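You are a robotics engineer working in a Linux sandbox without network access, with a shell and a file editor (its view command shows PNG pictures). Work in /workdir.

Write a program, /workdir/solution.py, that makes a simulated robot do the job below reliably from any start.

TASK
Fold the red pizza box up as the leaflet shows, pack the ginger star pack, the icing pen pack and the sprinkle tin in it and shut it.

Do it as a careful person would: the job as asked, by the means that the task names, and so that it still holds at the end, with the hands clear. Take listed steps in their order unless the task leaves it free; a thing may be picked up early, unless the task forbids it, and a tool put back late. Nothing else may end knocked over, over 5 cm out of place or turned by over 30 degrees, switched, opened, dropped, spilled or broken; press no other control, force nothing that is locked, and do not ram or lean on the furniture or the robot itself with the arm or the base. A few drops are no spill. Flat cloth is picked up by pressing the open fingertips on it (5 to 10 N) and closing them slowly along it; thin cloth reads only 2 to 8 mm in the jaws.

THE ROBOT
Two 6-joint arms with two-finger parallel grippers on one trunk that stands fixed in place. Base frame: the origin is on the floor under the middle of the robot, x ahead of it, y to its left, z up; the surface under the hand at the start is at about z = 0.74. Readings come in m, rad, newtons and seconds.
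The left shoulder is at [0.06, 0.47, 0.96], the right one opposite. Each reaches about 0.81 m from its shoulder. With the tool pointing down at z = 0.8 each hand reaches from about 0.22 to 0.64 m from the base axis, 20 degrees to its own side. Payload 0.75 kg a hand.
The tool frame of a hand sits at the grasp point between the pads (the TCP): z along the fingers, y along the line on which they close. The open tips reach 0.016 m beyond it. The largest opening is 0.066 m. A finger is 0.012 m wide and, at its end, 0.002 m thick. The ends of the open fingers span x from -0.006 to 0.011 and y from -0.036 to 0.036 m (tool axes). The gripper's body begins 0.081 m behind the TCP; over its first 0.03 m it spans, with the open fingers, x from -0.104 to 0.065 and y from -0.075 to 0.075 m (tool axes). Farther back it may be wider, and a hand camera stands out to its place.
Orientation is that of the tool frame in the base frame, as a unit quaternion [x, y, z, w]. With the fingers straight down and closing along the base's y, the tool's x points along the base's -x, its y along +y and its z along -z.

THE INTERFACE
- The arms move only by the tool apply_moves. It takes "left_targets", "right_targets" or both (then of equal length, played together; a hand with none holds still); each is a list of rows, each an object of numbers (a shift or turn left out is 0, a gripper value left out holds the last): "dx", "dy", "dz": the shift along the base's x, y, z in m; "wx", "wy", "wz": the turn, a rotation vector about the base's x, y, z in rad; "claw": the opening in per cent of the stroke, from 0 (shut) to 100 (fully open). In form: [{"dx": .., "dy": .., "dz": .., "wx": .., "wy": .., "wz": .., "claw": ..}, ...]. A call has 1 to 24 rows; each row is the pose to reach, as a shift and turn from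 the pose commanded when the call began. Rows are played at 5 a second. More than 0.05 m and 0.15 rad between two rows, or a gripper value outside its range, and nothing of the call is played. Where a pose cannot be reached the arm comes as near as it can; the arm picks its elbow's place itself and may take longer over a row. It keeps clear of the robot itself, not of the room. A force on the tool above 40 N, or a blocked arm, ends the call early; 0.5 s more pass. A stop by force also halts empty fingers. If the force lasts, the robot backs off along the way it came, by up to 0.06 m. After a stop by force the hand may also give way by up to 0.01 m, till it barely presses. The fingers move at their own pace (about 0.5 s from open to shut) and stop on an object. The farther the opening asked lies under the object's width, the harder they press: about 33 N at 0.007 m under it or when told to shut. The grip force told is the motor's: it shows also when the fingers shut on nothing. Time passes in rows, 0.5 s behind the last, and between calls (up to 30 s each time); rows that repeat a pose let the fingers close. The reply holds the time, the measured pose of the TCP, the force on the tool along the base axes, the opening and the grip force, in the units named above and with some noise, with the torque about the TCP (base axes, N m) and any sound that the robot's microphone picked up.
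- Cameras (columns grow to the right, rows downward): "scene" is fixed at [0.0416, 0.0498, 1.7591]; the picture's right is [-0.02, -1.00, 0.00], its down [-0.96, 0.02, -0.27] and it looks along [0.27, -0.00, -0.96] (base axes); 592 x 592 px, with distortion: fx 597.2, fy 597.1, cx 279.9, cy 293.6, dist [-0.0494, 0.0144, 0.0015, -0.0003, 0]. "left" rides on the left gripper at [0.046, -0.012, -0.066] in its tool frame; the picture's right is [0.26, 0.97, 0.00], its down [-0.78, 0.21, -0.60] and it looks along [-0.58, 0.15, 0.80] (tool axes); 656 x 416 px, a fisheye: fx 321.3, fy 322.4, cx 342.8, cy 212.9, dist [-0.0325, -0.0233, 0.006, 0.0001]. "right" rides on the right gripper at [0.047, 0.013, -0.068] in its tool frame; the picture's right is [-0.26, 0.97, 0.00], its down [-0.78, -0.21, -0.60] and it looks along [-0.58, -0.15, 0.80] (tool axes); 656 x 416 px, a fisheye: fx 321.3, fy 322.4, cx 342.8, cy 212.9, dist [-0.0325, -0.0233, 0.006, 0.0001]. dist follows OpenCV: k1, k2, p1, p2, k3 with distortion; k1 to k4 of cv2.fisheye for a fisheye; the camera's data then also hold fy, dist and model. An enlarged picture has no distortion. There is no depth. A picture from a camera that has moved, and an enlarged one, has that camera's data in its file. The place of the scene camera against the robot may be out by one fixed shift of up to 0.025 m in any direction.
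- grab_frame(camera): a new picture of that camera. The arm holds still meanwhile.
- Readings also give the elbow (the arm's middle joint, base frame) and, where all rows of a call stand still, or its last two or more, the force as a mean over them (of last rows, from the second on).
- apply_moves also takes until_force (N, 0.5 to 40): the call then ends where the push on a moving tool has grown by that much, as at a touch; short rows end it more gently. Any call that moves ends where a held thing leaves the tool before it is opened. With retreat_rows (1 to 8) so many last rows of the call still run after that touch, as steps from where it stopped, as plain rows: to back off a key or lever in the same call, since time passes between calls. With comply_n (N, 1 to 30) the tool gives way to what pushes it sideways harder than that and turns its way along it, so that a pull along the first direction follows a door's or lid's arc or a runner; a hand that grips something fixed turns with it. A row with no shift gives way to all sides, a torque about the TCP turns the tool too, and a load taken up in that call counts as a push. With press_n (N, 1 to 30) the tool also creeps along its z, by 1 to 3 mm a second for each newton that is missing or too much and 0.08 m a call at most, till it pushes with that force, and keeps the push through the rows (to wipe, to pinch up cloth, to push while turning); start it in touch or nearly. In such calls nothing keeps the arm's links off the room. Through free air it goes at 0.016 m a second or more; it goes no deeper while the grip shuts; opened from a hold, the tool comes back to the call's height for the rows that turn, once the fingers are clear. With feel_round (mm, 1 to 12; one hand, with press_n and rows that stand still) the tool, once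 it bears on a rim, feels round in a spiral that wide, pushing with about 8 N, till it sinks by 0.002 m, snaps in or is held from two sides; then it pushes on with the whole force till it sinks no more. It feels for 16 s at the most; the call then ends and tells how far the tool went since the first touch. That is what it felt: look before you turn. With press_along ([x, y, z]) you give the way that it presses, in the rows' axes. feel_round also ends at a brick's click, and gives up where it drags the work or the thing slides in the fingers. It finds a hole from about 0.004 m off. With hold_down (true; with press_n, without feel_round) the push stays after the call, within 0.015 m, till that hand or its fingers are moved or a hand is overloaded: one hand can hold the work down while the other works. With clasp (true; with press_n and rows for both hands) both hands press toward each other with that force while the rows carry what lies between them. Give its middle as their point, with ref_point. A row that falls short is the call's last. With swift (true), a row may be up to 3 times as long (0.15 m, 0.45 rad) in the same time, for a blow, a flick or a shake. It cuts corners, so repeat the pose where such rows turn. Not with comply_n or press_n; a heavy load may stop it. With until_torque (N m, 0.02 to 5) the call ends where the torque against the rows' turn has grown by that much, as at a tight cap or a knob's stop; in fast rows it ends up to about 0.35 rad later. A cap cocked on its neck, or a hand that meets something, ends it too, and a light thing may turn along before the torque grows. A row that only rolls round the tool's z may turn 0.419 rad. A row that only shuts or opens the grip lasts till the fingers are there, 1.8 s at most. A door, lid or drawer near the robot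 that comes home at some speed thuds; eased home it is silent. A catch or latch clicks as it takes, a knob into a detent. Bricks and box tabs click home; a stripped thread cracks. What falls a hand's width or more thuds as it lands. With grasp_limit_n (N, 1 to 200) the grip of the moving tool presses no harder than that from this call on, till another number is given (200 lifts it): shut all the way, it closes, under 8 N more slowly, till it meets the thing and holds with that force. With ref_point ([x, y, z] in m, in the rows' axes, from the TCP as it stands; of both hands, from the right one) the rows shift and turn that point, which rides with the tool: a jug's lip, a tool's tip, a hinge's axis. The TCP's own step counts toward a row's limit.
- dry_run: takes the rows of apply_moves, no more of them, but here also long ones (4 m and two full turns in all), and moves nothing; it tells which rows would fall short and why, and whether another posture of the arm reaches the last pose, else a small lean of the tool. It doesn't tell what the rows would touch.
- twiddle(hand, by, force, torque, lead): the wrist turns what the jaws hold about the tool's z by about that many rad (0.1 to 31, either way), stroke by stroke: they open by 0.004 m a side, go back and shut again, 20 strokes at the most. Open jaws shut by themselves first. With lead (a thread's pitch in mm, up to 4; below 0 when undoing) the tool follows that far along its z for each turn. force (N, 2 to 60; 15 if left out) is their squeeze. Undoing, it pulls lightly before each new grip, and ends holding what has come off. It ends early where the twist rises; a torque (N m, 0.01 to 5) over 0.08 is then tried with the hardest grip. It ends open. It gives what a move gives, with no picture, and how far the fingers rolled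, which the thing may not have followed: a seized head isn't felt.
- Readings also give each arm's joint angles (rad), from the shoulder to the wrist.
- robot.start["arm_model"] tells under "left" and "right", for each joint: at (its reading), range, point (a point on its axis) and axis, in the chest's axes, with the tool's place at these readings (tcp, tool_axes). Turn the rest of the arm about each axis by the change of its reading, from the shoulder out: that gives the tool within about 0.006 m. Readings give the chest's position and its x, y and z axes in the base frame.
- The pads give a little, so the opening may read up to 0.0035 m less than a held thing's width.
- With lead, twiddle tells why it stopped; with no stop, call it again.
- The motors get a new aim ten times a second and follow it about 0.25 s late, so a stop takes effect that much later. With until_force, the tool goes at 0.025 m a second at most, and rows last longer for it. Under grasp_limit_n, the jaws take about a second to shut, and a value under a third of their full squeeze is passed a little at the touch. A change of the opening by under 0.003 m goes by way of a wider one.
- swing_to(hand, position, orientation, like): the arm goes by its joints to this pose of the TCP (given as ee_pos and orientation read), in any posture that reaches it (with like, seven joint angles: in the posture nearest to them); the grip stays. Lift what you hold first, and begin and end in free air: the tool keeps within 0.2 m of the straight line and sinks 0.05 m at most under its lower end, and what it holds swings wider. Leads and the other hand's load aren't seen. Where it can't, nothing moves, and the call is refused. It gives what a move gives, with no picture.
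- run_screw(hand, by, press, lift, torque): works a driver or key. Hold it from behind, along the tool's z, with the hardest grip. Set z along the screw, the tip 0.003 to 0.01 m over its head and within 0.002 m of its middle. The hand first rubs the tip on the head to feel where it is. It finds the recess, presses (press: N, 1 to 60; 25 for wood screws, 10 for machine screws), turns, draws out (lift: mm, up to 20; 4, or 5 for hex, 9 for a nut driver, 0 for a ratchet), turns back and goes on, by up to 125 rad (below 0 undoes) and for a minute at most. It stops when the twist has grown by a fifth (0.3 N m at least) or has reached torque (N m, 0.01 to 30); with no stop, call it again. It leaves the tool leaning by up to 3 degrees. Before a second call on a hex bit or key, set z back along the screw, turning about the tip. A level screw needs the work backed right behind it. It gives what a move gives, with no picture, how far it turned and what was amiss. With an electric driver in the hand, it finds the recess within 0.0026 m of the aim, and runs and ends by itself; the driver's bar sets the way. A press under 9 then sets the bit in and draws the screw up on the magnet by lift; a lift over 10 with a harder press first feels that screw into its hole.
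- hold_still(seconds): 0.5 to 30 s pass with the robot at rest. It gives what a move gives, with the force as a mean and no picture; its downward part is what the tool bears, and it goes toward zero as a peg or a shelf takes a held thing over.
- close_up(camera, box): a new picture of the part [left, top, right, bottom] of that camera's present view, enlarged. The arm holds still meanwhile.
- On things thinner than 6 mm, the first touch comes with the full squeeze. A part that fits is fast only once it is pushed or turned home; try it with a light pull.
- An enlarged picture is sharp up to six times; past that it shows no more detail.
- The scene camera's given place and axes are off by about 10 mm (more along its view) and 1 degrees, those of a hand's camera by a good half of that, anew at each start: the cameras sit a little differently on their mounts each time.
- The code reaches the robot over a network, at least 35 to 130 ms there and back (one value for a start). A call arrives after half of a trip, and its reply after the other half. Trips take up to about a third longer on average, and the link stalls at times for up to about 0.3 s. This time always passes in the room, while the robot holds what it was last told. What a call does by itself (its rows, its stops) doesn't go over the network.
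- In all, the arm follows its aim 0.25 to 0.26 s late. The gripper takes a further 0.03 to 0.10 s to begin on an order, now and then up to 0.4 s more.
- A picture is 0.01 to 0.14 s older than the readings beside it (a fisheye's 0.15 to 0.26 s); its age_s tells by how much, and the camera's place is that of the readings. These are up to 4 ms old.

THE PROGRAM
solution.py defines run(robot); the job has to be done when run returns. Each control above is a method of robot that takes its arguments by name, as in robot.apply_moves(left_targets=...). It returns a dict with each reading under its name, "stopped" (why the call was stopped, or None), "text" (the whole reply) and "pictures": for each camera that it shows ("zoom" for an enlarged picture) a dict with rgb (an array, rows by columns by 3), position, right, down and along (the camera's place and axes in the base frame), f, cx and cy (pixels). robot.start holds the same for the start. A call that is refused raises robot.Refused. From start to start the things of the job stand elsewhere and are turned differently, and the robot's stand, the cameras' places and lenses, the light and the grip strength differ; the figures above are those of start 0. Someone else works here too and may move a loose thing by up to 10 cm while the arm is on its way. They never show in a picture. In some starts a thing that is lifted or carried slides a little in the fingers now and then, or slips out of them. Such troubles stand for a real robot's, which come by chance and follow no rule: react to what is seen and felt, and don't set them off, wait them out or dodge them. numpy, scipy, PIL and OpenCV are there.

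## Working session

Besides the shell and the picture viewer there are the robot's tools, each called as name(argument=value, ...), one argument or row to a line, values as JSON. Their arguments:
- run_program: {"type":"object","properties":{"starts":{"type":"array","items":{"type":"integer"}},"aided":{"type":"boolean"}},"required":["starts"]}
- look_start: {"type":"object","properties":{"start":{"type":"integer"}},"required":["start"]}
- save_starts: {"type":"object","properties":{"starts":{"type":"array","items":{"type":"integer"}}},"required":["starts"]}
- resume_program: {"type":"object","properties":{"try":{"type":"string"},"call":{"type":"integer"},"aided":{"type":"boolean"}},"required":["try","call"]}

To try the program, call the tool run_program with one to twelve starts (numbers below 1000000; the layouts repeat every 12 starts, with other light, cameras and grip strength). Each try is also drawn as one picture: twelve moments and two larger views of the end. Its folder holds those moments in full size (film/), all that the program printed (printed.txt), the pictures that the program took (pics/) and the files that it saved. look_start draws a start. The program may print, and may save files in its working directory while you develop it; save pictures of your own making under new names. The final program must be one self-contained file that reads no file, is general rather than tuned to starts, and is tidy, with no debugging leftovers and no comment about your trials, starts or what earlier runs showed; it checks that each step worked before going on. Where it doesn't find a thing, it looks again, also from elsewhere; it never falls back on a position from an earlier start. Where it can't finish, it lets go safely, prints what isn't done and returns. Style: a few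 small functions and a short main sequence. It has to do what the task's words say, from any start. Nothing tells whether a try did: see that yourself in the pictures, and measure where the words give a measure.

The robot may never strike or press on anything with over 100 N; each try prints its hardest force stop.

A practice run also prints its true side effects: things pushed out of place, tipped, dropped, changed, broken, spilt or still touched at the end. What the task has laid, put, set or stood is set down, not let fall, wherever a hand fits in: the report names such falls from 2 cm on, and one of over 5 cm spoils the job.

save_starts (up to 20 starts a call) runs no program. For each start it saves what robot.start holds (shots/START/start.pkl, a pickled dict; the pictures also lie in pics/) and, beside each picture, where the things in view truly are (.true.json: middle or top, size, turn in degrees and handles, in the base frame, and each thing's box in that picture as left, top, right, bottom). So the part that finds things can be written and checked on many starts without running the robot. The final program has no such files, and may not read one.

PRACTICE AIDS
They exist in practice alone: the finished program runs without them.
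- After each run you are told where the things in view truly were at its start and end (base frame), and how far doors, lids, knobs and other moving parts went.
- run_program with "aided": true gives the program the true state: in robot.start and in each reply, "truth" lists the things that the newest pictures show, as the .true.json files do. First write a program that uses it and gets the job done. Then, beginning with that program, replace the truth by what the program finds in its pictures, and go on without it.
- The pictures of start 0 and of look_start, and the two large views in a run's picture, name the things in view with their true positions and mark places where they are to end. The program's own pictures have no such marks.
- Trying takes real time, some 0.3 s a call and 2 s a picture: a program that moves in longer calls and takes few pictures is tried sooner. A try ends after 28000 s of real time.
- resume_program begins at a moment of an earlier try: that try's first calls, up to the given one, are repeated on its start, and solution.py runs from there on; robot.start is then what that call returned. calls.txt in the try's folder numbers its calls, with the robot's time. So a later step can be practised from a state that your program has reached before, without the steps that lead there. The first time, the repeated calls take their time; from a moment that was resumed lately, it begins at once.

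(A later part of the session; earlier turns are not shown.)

```bash
cd /workdir && for s in 56 96 97 100 105 106 107; do echo "== $s"; sed -n '/^close_lid/,$p' runs/056_start$s/log.txt | grep -v '^END\|^$\|^close' | cut -c1-290; done; echo == 98;  sed -n '/lift_lid/,$p' runs/056_start98/log.txt | cut -c1-330
```

```text
== 56
     ajar back=90 lid=54 | r [ -1 -69  60] e[ 0  3 -3] w52 G1 F[-4 -6  6] [c 0.6] (90 55 76: -3 7) (90 57 76: 24 5) (90 57 105: 25 0) (90 58 128: 32 -1) (90 62 130: 34 -1) (90 70 131: 33 -0) (90 78 123: 32 -1) (90 80 120: 30 -1)
     tucked lid=80 flap=120 | l [-2 51 69] e[-4 -4 -1] w34 G1 F[-3  0  2]
     shut lid=90 top=88 inner=91 flap=90 | l [-1 65 56] e[-1  0  0] w26 G0 F[ 2 -4 16] => #80 t2886 q0.80 465 3 -0 back=86 lid=100 | T back=88 lid=91 | err  lid=9 top=-5 inner=4 flap=-9
== 96
     ajar back=90 lid=53 | r [  3 -72  60] e[ 1  1 -3] w52 G1 F[-3 -4  5] (90 56 75: -9 7) (90 56 75: 25 4) (90 58 107: 27 -1) (90 58 123: 33 -1) (88 65 123: 33 -1) (88 73 123: 31 -0) (90 78 118: 28 0) (90 78 118: 28 -0)
     tucked lid=78 flap=118 | l [ 3 55 71] e[-1 -5  1] w31 G2 F[1 0 3]
     shut lid=90 flap=90 | l [ 3 67 55] e[-1 -1 -1] w27 G0 F[ 0 -2 18] => #62 t2372 q0.72 400 68 0 back=90 lid=100 | T back=88 lid=91 | err [ 2 -3  0] ear-+=-4 top=-6 inner=4 lid=9 flap=-7
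== 97
     ajar back=90 lid=50 | r [  2 -73  62] e[ 0  2 -2] w52 G1 F[-2 -4  6] (90 52 69: 0 4) (90 57 69: 20 2) (89 59 108: 26 1) (88 59 124: 34 1) (88 65 129: 36 1) (88 73 127: 33 1) (89 79 124: 29 1) (89 79 123: 29 1)
     tucked lid=79 flap=123 | l [ 1 51 71] e[-3 -5  1] w32 G2 F[1 0 3]
     shut lid=91 flap=90 | l [ 1 68 55] e[-2  1 -1] w26 G1 F[ 0 -2 16] => #59 t2309 q0.78 402 65 1 back=91 lid=99 | T back=88 lid=92 | err [ 2 -3  0] ear-+=-5 ear--=4 top=-10 ear+-=4 lid=7 flap=-14
== 100
     ajar inner=86 top=93 back=90 lid=52 | r [ -1 -73  61] e[-2  2 -2] w51 G1 F[-3 -3  6] (90 55 73: -7 4) (90 56 73: 23 1) (90 58 111: 26 -0) (90 57 127: 35 -1) (89 65 128: 34 -1) (88 73 127: 32 -1) (90 78 123: 28 -1) (90 79 123: 28 -1)
     tucked lid=79 flap=123 | l [ 0 51 71] e[-3 -5  1] w31 G3 F[ 0 -2  2]
     shut lid=90 flap=90 | l [ 1 67 56] e[-2  1  0] w26 G1 F[-2 -2 16] => #61 t2398 q0.81 401 67 0 back=88 lid=103 | T back=88 lid=91 | err [ 0 -3  0] inner=5 ear-+=-4 top=-10 lid=12 flap=-13 ear+-=4
== 105
     ajar back=90 lid=54 | r [ -1 -69  61] e[-2  2 -2] w52 G2 F[-3 -5  5] (90 55 79: -6 8) (90 55 79: 26 6) (90 56 104: 28 0) (90 57 121: 32 0) (90 63 125: 33 -0) (90 70 125: 31 -1) (90 78 120: 28 -0) (90 78 120: 28 -0)
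     tucked lid=78 flap=120 | l [-2 54 71] e[-3 -5  1] w31 G2 F[ 1 -1  3]
     shut lid=90 flap=91 | l [-2 71 56] e[-2  2  0] w26 G1 F[-2 -1 16] => #66 t2472 q0.80 401 69 0 back=89 lid=99 | T back=88 lid=91 | err [ 1 -2  0] top=-10 lid=9 flap=-7
== 106
     ajar back=90 lid=54 | r [  2 -73  60] e[ 1  2 -3] w51 G0 F[-2 -6  7] (90 56 80: -12 5) (90 56 80: 23 4) (90 57 108: 26 -0) (90 57 124: 33 -1) (88 64 126: 35 -1) (88 72 126: 33 -1) (90 78 122: 29 -1) (90 78 122: 29 -1)
     tucked lid=78 flap=122 | l [ 0 51 73] e[-1 -6  3] w32 G2 F[ 3 -2  2]
     shut lid=90 flap=90 | l [ 1 68 56] e[0 0 0] w27 G0 F[ 0 -2 15] => #55 t2275 q0.78 401 67 -0 back=89 lid=102 | T back=88 lid=90 | err [ 0 -3  0] ear--=5 ear-+=-4 top=-12 ear+-=4 lid=12 flap=-4
== 107
     ajar back=90 ear+-=90 lid=53 | r [ -1 -70  63] e[-3  1 -1] w51 G2 F[-6 -9  9] (90 54 79: -3 7) (90 56 79: 26 5) (90 57 106: 29 -0) (90 57 123: 33 -0) (90 62 127: 34 -0) (90 70 128: 33 -0) (90 78 124: 29 -0) (90 78 124: 29 -0)
     tucked lid=78 flap=124 | l [ 0 52 71] e[-3 -6  1] w31 G2 F[ 2 -2  3]
     shut lid=90 flap=90 | l [ 0 66 55] e[-3  2 -1] w26 G1 F[-1 -1 17] => #63 t2463 q0.76 403 81 0 back=85 lid=94 | T back=88 lid=91 | err [3 2 0] front=4 top=-8 lid=4 flap=-7
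== 98
 #58 err(2 0 0) [saw 0.482] [lies -22 24 -79 -33]lift_lid [c 0.6]
     lifted lid=13 flap=56 | r [   4 -201  205] e[ 2 -1  2] w2 G33 F[-5 -9 -3] => #59 t2182 q0.88 401 73 1 back=7 lid=9 | T back=14 lid=-1 flap=68 | err [ 1 -2  0] ear-+=-4 top=-11 ear--=4 back=-7 ear+-=4 lid=10
close_lid
     ajar lid=46 flap=104 | r [   5 -175   71] e[ 18 -12   8] w51 G0 F[ -5 -20  20] (7 27 99: 176 -103) (7 27 99: 173 -138) (7 27 99: 152 -137) (7 27 99: 142 -136) (7 27 99: 133 -148) (7 27 99: 124 -163) (7 27 99: 117 -180) (7 27 99: 117 -181)
     tucked back=7 lid=27 flap=99 | l [ -6 -73  72] e[-2 -5  2] w31 G0 F[ 1 -2  2]
     shut  | l [ -8 -53  48] e[-4  5 -8] w26 G0 F[0 0 2] => #60 t2296 q0.31 404 131 -2 back=-1 lid=59 | T back=10 lid=19 flap=71 | err [ -2 -71   0] ear-+=-4 top=-11 inner=4 ear--=5 back=-12 ear+-=4 lid=40 flap=-4
 => #61 t2304 q0.88 406 203 -2 back=7 lid=25 | T back=10 lid=19 | err  top=-15 back=-4 ear+-=4 lid=5 flap=-4
 [goal 0.4 0.06 0]carry_box => #62 t2363 q0.76 400 62 1  | T  | err [ 0 -3  0] top=-15 ear--=4 ear+-=4 lid=4
close_lid
     ajar back=90 ear+-=90 lid=46 | r [  1 -65  78] e[ 1  9 14] w50 G0 F[-5 -7 18] (90 49 71: 8 2) (90 56 71: 23 1) (90 56 109: 29 1) (90 57 127: 32 0) (90 63 131: 34 0) (86 76 139: 27 -0) (87 82 122: 27 -0) (87 83 118: 27 -0)
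     tucked back=87 lid=83 flap=118 | l [-2 52 69] e[-2 -2 -1] w31 G2 F[-1  0  2]
     shut lid=93 flap=87 | l [-1 65 56] e[-1  1  0] w26 G1 F[-2 -2 17] => #63 t2477 q0.73 402 70 1 back=87 lid=89 | T back=88 lid=93 | err  front=4 top=-16 flap=-19

END t2497 real2224 ear-+=90 side-=90 front=90 top=92 inner=87 ear--=90 back=88 ear++=90 side+=90 ear+-=90 wing-=94 lid=93 flap=87 wing+=96 true [-0. 27.] z16 yaw3 tilt0 true [  0. -18.] z13 yaw3 tilt0 true [ -0. -60.] z29 yaw25 tilt34
```

```bash
cd /workdir && awk '$0 ~ /./' runs/056_start98/calls.txt | tail -140 | head -75 | cut -c1-200; grep -h 'raise_flap flap' runs/05[356]_*/log.txt | grep -o ' o[0-9]* .*T.* flap=[0-9]*' | sed 's/ w.*| T.*flap=/ /' | tr '\n' ';'
```

```text
985 2125.3 s apply_moves
986 2126.1 s apply_moves
987 2126.2 s grab_frame
988 2132.1 s apply_moves
989 2134.5 s apply_moves
990 2135.3 s apply_moves
991 2136.0 s apply_moves
992 2137.2 s apply_moves
993 2138.4 s apply_moves
994 2141.6 s apply_moves
995 2142.8 s apply_moves
996 2143.6 s apply_moves
997 2144.4 s apply_moves
998 2145.2 s apply_moves
999 2145.9 s apply_moves
1000 2150.8 s apply_moves
1001 2156.2 s apply_moves
1002 2158.5 s apply_moves
1003 2161.1 s apply_moves
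1004 2162.5 s apply_moves
1005 2163.8 s apply_moves
1006 2169.3 s apply_moves
1007 2173.8 s apply_moves
1008 2174.6 s apply_moves
1009 2180.2 s apply_moves
1010 2181.6 s apply_moves
1011 2182.3 s apply_moves
1012 2182.4 s grab_frame
1013 2182.5 s grab_frame
1014 2191.2 s apply_moves
1015 2196.4 s apply_moves
1016 2197.1 s apply_moves
1017 2198.3 s apply_moves
1018 2199.4 s apply_moves
1019 2205.0 s apply_moves
1020 2205.7 s apply_moves
1021 2207.1 s apply_moves
1022 2212.5 s apply_moves
1023 2217.9 s apply_moves
1024 2223.3 s apply_moves
1025 2225.4 s apply_moves
1026 2227.0 s apply_moves
1027 2232.4 s apply_moves
1028 2236.3 s apply_moves
1029 2237.9 s apply_moves
1030 2239.5 s apply_moves
1031 2241.1 s apply_moves
1032 2242.6 s apply_moves
1033 2244.2 s apply_moves
1034 2245.8 s apply_moves
1035 2247.0 s apply_moves
1036 2248.2 s apply_moves
1037 2249.3 s apply_moves
1038 2250.5 s apply_moves
1039 2254.1 s apply_moves
1040 2255.8 s apply_moves
1041 2261.2 s apply_moves
1042 2266.6 s apply_moves
1043 2272.0 s apply_moves
1044 2277.4 s apply_moves
1045 2278.7 s apply_moves
1046 2280.9 s apply_moves
1047 2282.3 s apply_moves
1048 2287.7 s apply_moves
1049 2289.2 s apply_moves
1050 2290.0 s apply_moves
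1051 2295.5 s apply_moves
1052 2296.2 s apply_moves
1053 2296.3 s grab_frame
1054 2296.4 s grab_frame
1055 2300.9 s apply_moves
1056 2301.7 s apply_moves
1057 2303.4 s apply_moves
1058 2304.2 s apply_moves
1059 2304.3 s grab_frame
 o147 5; o146 4; o158 4; o147 5; o154 83; o133 72; o144 4; o144 77; o122 65; o149 78; o150 4; o148 79; o146 74; o141 72; o142 73; o149 4; o141 5; o134 5; o145 78; o142 4; o136 74; o132 71; o150 79; o151 4; o152 79; o153 82; o152 78; o148 76; o135 4; o133 4;
```

```bash
cd /workdir && for f in runs/05[356]_*/log.txt; do echo $(echo $f | cut -d/ -f2) $(grep -A3 'turn_ear ear[+-]-' $f | grep -o '| T.*| err' | grep -o 'ear[+-]-=[0-9]*' | tr '\n' ' ') '|' $(grep -m1 'lifted' $f | sed 's/.*=> #[0-9]* t[0-9]* q[0-9.]* //; s/| err.*//') '|' $(grep -m1 ' ajar' $f | cut -c10-100 | sed 's/\[c.*//; s/(.*//'); done
```

```text
053_start72 ear+-=88 ear--=88 | 402 70 1 back=10 lid=9 | T back=15 lid=-1 flap=77 | lid=10 | r [ 3 -41 209] e[1 0 0] w66 G0 F[-4 -7 -1]
053_start73 ear+-=87 ear--=89 | 403 72 0 back=9 lid=9 | T back=15 lid=-1 flap=78 | back=90 lid=10 | r [ 3 -42 210] e[ 2 -2 0] w66 G0 F[-5 -5 0]
053_start74 ear+-=90 ear--=91 | 402 70 0 back=9 lid=8 | T back=14 lid=-1 flap=79 | lid=10 | r [ 3 -41 210] e[ 1 -1 1] w66 G0 F[-4 -6 -2]
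053_start75 ear+-=88 ear--=90 | 400 64 0 back=3 lid=15 | T back=13 lid=-2 flap=77 | lid=10 | r [ 2 -44 211] e[ 2 -2 2] w66 G0 F[-5 -6 0]
053_start76 ear+-= ear+-=90 ear--=90 | 400 63 0 back=1 lid=19 | T back=14 lid=-1 flap=80 | lid=10 | r [ 1 -44 209] e[ 0 0 -1] w66 G0 F[-5 -6 0]
053_start77 ear+-=90 ear--=90 | 402 66 0 back=8 lid=9 | T back=14 lid=-1 flap=72 | lid=10 | r [ 4 -43 209] e[ 2 -2 0] w66 G0 F[-5 -7 0]
053_start78 ear+-=87 ear--=89 | 402 72 0 back=9 lid=8 | T back=15 lid=-1 flap=78 | lid=10 | r [ 0 -39 211] e[-2 0 2] w66 G0 F[-6 -7 0]
053_start79 ear+-=87 ear--=90 | 402 69 0 back=10 lid=8 | T back=15 lid=-1 flap=76 | back=90 lid=10 | r [ 3 -42 208] e[ 1 -1 -1] w66 G0 F[-5 -6 0]
053_start81 ear+-=88 ear--=90 | 401 74 0 back=10 lid=9 | T back=15 lid=-1 flap=77 | lid=10 | r [ 3 -41 209] e[ 0 -1 0] w66 G0 F[-5 -7 -1]
053_start82 ear+-=88 ear--=90 | 402 67 0 back=8 lid=11 | T back=14 lid=-1 flap=78 | back=90 lid=9 | r [ 5 -43 211] e[4 0 1] w66 G0 F[-6 -7 -1]
053_start83 ear+-=90 ear--=90 | 402 72 1 back=15 lid=1 | T back=16 lid=-1 flap=78 | lid=10 | r [ 0 -41 209] e[-2 1 0] w66 G0 F[-6 -7 0]
055_start20 ear+-=88 ear--=89 | 466 -5 -1 back=13 lid=1 | T back=15 lid=-1 flap=72 | back=90 lid=54 top=95 inner=84 | r [ -2 -71 61] e[-2 3 -3] w52 G1 F[-4 -4 5]
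055_start32 ear+-=88 ear--=89 | 469 -7 -1 back=15 lid=1 | T back=16 lid=-1 flap=70 | back=90 lid=54 | r [ -1 -73 60] e[-1 1 -4] w52 G1 F[-4 -3 4]
055_start8 ear+-=88 ear--=89 | 466 -4 -1 back=8 lid=8 | T back=14 lid=-1 flap=72 | back=90 lid=52 | r [ -2 -70 62] e[-2 3 -1] w51 G1 F[-2 -4 5]
055_start84 ear+-=89 ear--=90 | 401 69 0 back=1 lid=21 | T back=14 lid=-1 flap=80 | back=90 lid=50 | r [ 0 -73 62] e[-1 1 -2] w51 G1 F[-2 -4 5]
055_start85 ear+-=91 ear--=88 | 401 73 0 back=11 lid=6 | T back=15 lid=-1 flap=73 | back=90 lid=53 | r [ 0 -71 60] e[-1 3 -3] w52 G1 F[-2 -6 5]
055_start87 ear+-=90 ear--=88 | 400 76 0 back=10 lid=7 | T back=14 lid=-1 flap=75 | back=90 lid=54 | r [ 0 -70 61] e[-1 2 -3] w51 G1 F[-3 -4 5]
055_start89 ear+-=88 ear--=89 | 400 64 0 back=12 lid=4 | T back=15 lid=-1 flap=78 | back=90 lid=55 | r [ 0 -70 60] e[-2 3 -4] w52 G0 F[-2 -4 4]
055_start90 ear+-=89 ear--=90 | 403 70 -0 back=8 lid=11 | T back=14 lid=-1 flap=77 | back=90 lid=54 | r [ 0 -70 61] e[-2 1 -3] w52 G0 F[-4 -8 8]
056_start100 ear+-=91 ear--=88 | 403 64 -0 back=12 lid=4 | T back=16 lid=-1 flap=73 | inner=86 top=93 back=90 lid=52 | r [ -1 -73 61] e[-2 2 -2] w51 G1 F[-3 -3 6]
056_start103 ear+-=89 ear--=88 | |
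056_start105 ear+-=89 ear--=89 | 401 69 0 back=12 lid=5 | T back=15 lid=-1 flap=79 | back=90 lid=54 | r [ -1 -69 61] e[-2 2 -2] w52 G2 F[-3 -5 5]
056_start106 ear+-=90 ear--=49 ear--=90 | 402 66 -0 back=10 lid=7 | T back=15 lid=-1 flap=80 | back=90 lid=54 | r [ 2 -73 60] e[ 1 2 -3] w51 G0 F[-2 -6 7]
056_start107 ear+-=87 ear--=92 | 403 72 0 back=6 lid=14 | T back=15 lid=-1 flap=80 | back=90 ear+-=90 lid=53 | r [ -1 -70 63] e[-3 1 -1] w51 G2 F[-6 -9 9]
056_start44 ear+-=88 ear--=91 | 467 -3 -1 back=1 lid=26 | T back=13 lid=6 flap=75 | back=90 ear+-=90 ear--=90 lid=55 | r [ -2 -69 61] e[-2 3 -2] w51 G1 F[-6 -8 8]
056_start56 ear+-=92 ear--=88 | 465 -4 -1 back=10 lid=8 | T back=15 lid=-1 flap=76 | back=90 lid=54 | r [ -1 -69 60] e[ 0 3 -3] w52 G1 F[-4 -6 6]
056_start96 ear+-=88 ear--=88 | 401 67 0 back=11 lid=6 | T back=15 lid=-1 flap=75 | back=90 lid=53 | r [ 3 -72 60] e[ 1 1 -3] w52 G1 F[-3 -4 5]
056_start97 ear+-=88 ear--=89 | 402 63 1 back=14 lid=3 | T back=16 lid=-1 flap=70 | back=90 lid=50 | r [ 2 -73 62] e[ 0 2 -2] w52 G1 F[-2 -4 6]
056_start98 ear+-=87 ear--=88 | 401 73 1 back=7 lid=9 | T back=14 lid=-1 flap=68 | lid=46 flap=104 | r [ 5 -175 71] e[ 18 -12 8] w51 G0 F[ -5 -20 20]
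```

```bash
cd /workdir; ls; wc -l parts/*
```

```text
__pycache__
last.sh
mk.sh
mont.py
parts
parts_v1
parts_v2
parts_v3
parts_v4
parts_v5
parts_v6
parts_v7
parts_v8
pics
runs
shots
solution.py
src
start0
tmp
Run 043: DWELL matters (8 s at 147 -> rest 85; quick 160 -> 86). Hard side press bends ears back -33 (then finger lands on them). New ear stroke OK 6/7 (jam = outer finger hits side end; more clearance). Tilt+prop scoop works, top breaks first; hand-over must open with small lean (outer finger dragged chain). Scoop hand hits items if box y>-.04. Lid push+tuck works; back wall stays up. carry only if side>=75.
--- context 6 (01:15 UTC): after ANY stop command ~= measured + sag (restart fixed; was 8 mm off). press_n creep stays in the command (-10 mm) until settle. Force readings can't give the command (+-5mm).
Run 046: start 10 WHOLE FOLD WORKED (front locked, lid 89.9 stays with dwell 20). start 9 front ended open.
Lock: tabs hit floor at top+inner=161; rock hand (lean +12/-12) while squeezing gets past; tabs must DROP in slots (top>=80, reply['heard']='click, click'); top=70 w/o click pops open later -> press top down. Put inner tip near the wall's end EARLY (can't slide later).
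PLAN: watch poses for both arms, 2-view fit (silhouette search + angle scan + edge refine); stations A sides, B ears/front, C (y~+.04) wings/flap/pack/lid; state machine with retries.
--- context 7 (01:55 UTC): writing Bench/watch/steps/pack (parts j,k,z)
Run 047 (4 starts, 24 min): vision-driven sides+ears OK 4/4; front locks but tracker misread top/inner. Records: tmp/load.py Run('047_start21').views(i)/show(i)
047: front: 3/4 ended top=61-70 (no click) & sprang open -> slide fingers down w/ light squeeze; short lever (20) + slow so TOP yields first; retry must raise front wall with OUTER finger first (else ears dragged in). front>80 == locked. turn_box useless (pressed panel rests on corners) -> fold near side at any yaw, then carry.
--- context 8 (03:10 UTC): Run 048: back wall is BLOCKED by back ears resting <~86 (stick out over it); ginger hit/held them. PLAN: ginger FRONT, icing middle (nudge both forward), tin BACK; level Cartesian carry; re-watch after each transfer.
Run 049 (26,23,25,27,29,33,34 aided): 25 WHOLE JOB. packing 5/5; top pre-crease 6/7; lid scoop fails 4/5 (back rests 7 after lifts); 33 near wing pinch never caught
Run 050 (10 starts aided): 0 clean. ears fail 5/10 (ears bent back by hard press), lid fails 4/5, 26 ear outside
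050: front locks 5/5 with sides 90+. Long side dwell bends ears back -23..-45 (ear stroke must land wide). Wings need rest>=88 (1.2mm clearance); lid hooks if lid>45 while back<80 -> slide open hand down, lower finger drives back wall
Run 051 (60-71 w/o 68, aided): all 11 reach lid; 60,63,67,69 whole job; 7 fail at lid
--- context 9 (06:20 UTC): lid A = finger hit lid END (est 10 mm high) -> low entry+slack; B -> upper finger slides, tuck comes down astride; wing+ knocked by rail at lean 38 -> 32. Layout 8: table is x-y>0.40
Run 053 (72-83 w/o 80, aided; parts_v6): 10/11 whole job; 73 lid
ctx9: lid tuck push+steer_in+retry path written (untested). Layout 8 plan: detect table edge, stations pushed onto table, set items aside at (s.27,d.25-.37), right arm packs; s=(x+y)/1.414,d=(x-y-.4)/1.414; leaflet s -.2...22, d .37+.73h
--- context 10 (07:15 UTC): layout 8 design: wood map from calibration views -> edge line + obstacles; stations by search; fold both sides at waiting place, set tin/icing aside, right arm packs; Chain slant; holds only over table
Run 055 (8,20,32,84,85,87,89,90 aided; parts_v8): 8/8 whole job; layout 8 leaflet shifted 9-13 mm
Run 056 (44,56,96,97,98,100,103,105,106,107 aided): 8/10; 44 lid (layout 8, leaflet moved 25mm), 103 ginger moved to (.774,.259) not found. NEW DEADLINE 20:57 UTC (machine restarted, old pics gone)
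   49 parts/a_head.py
  313 parts/b_arm.py
  119 parts/c_box.py
  200 parts/d_see.py
  120 parts/e_calibrate.py
   66 parts/e_table.py
  118 parts/f_fold.py
  315 parts/g_pair.py
   38 parts/h_place.py
  195 parts/i_things.py
  198 parts/j_bench.py
   17 parts/z_run.py
 1748 total
```

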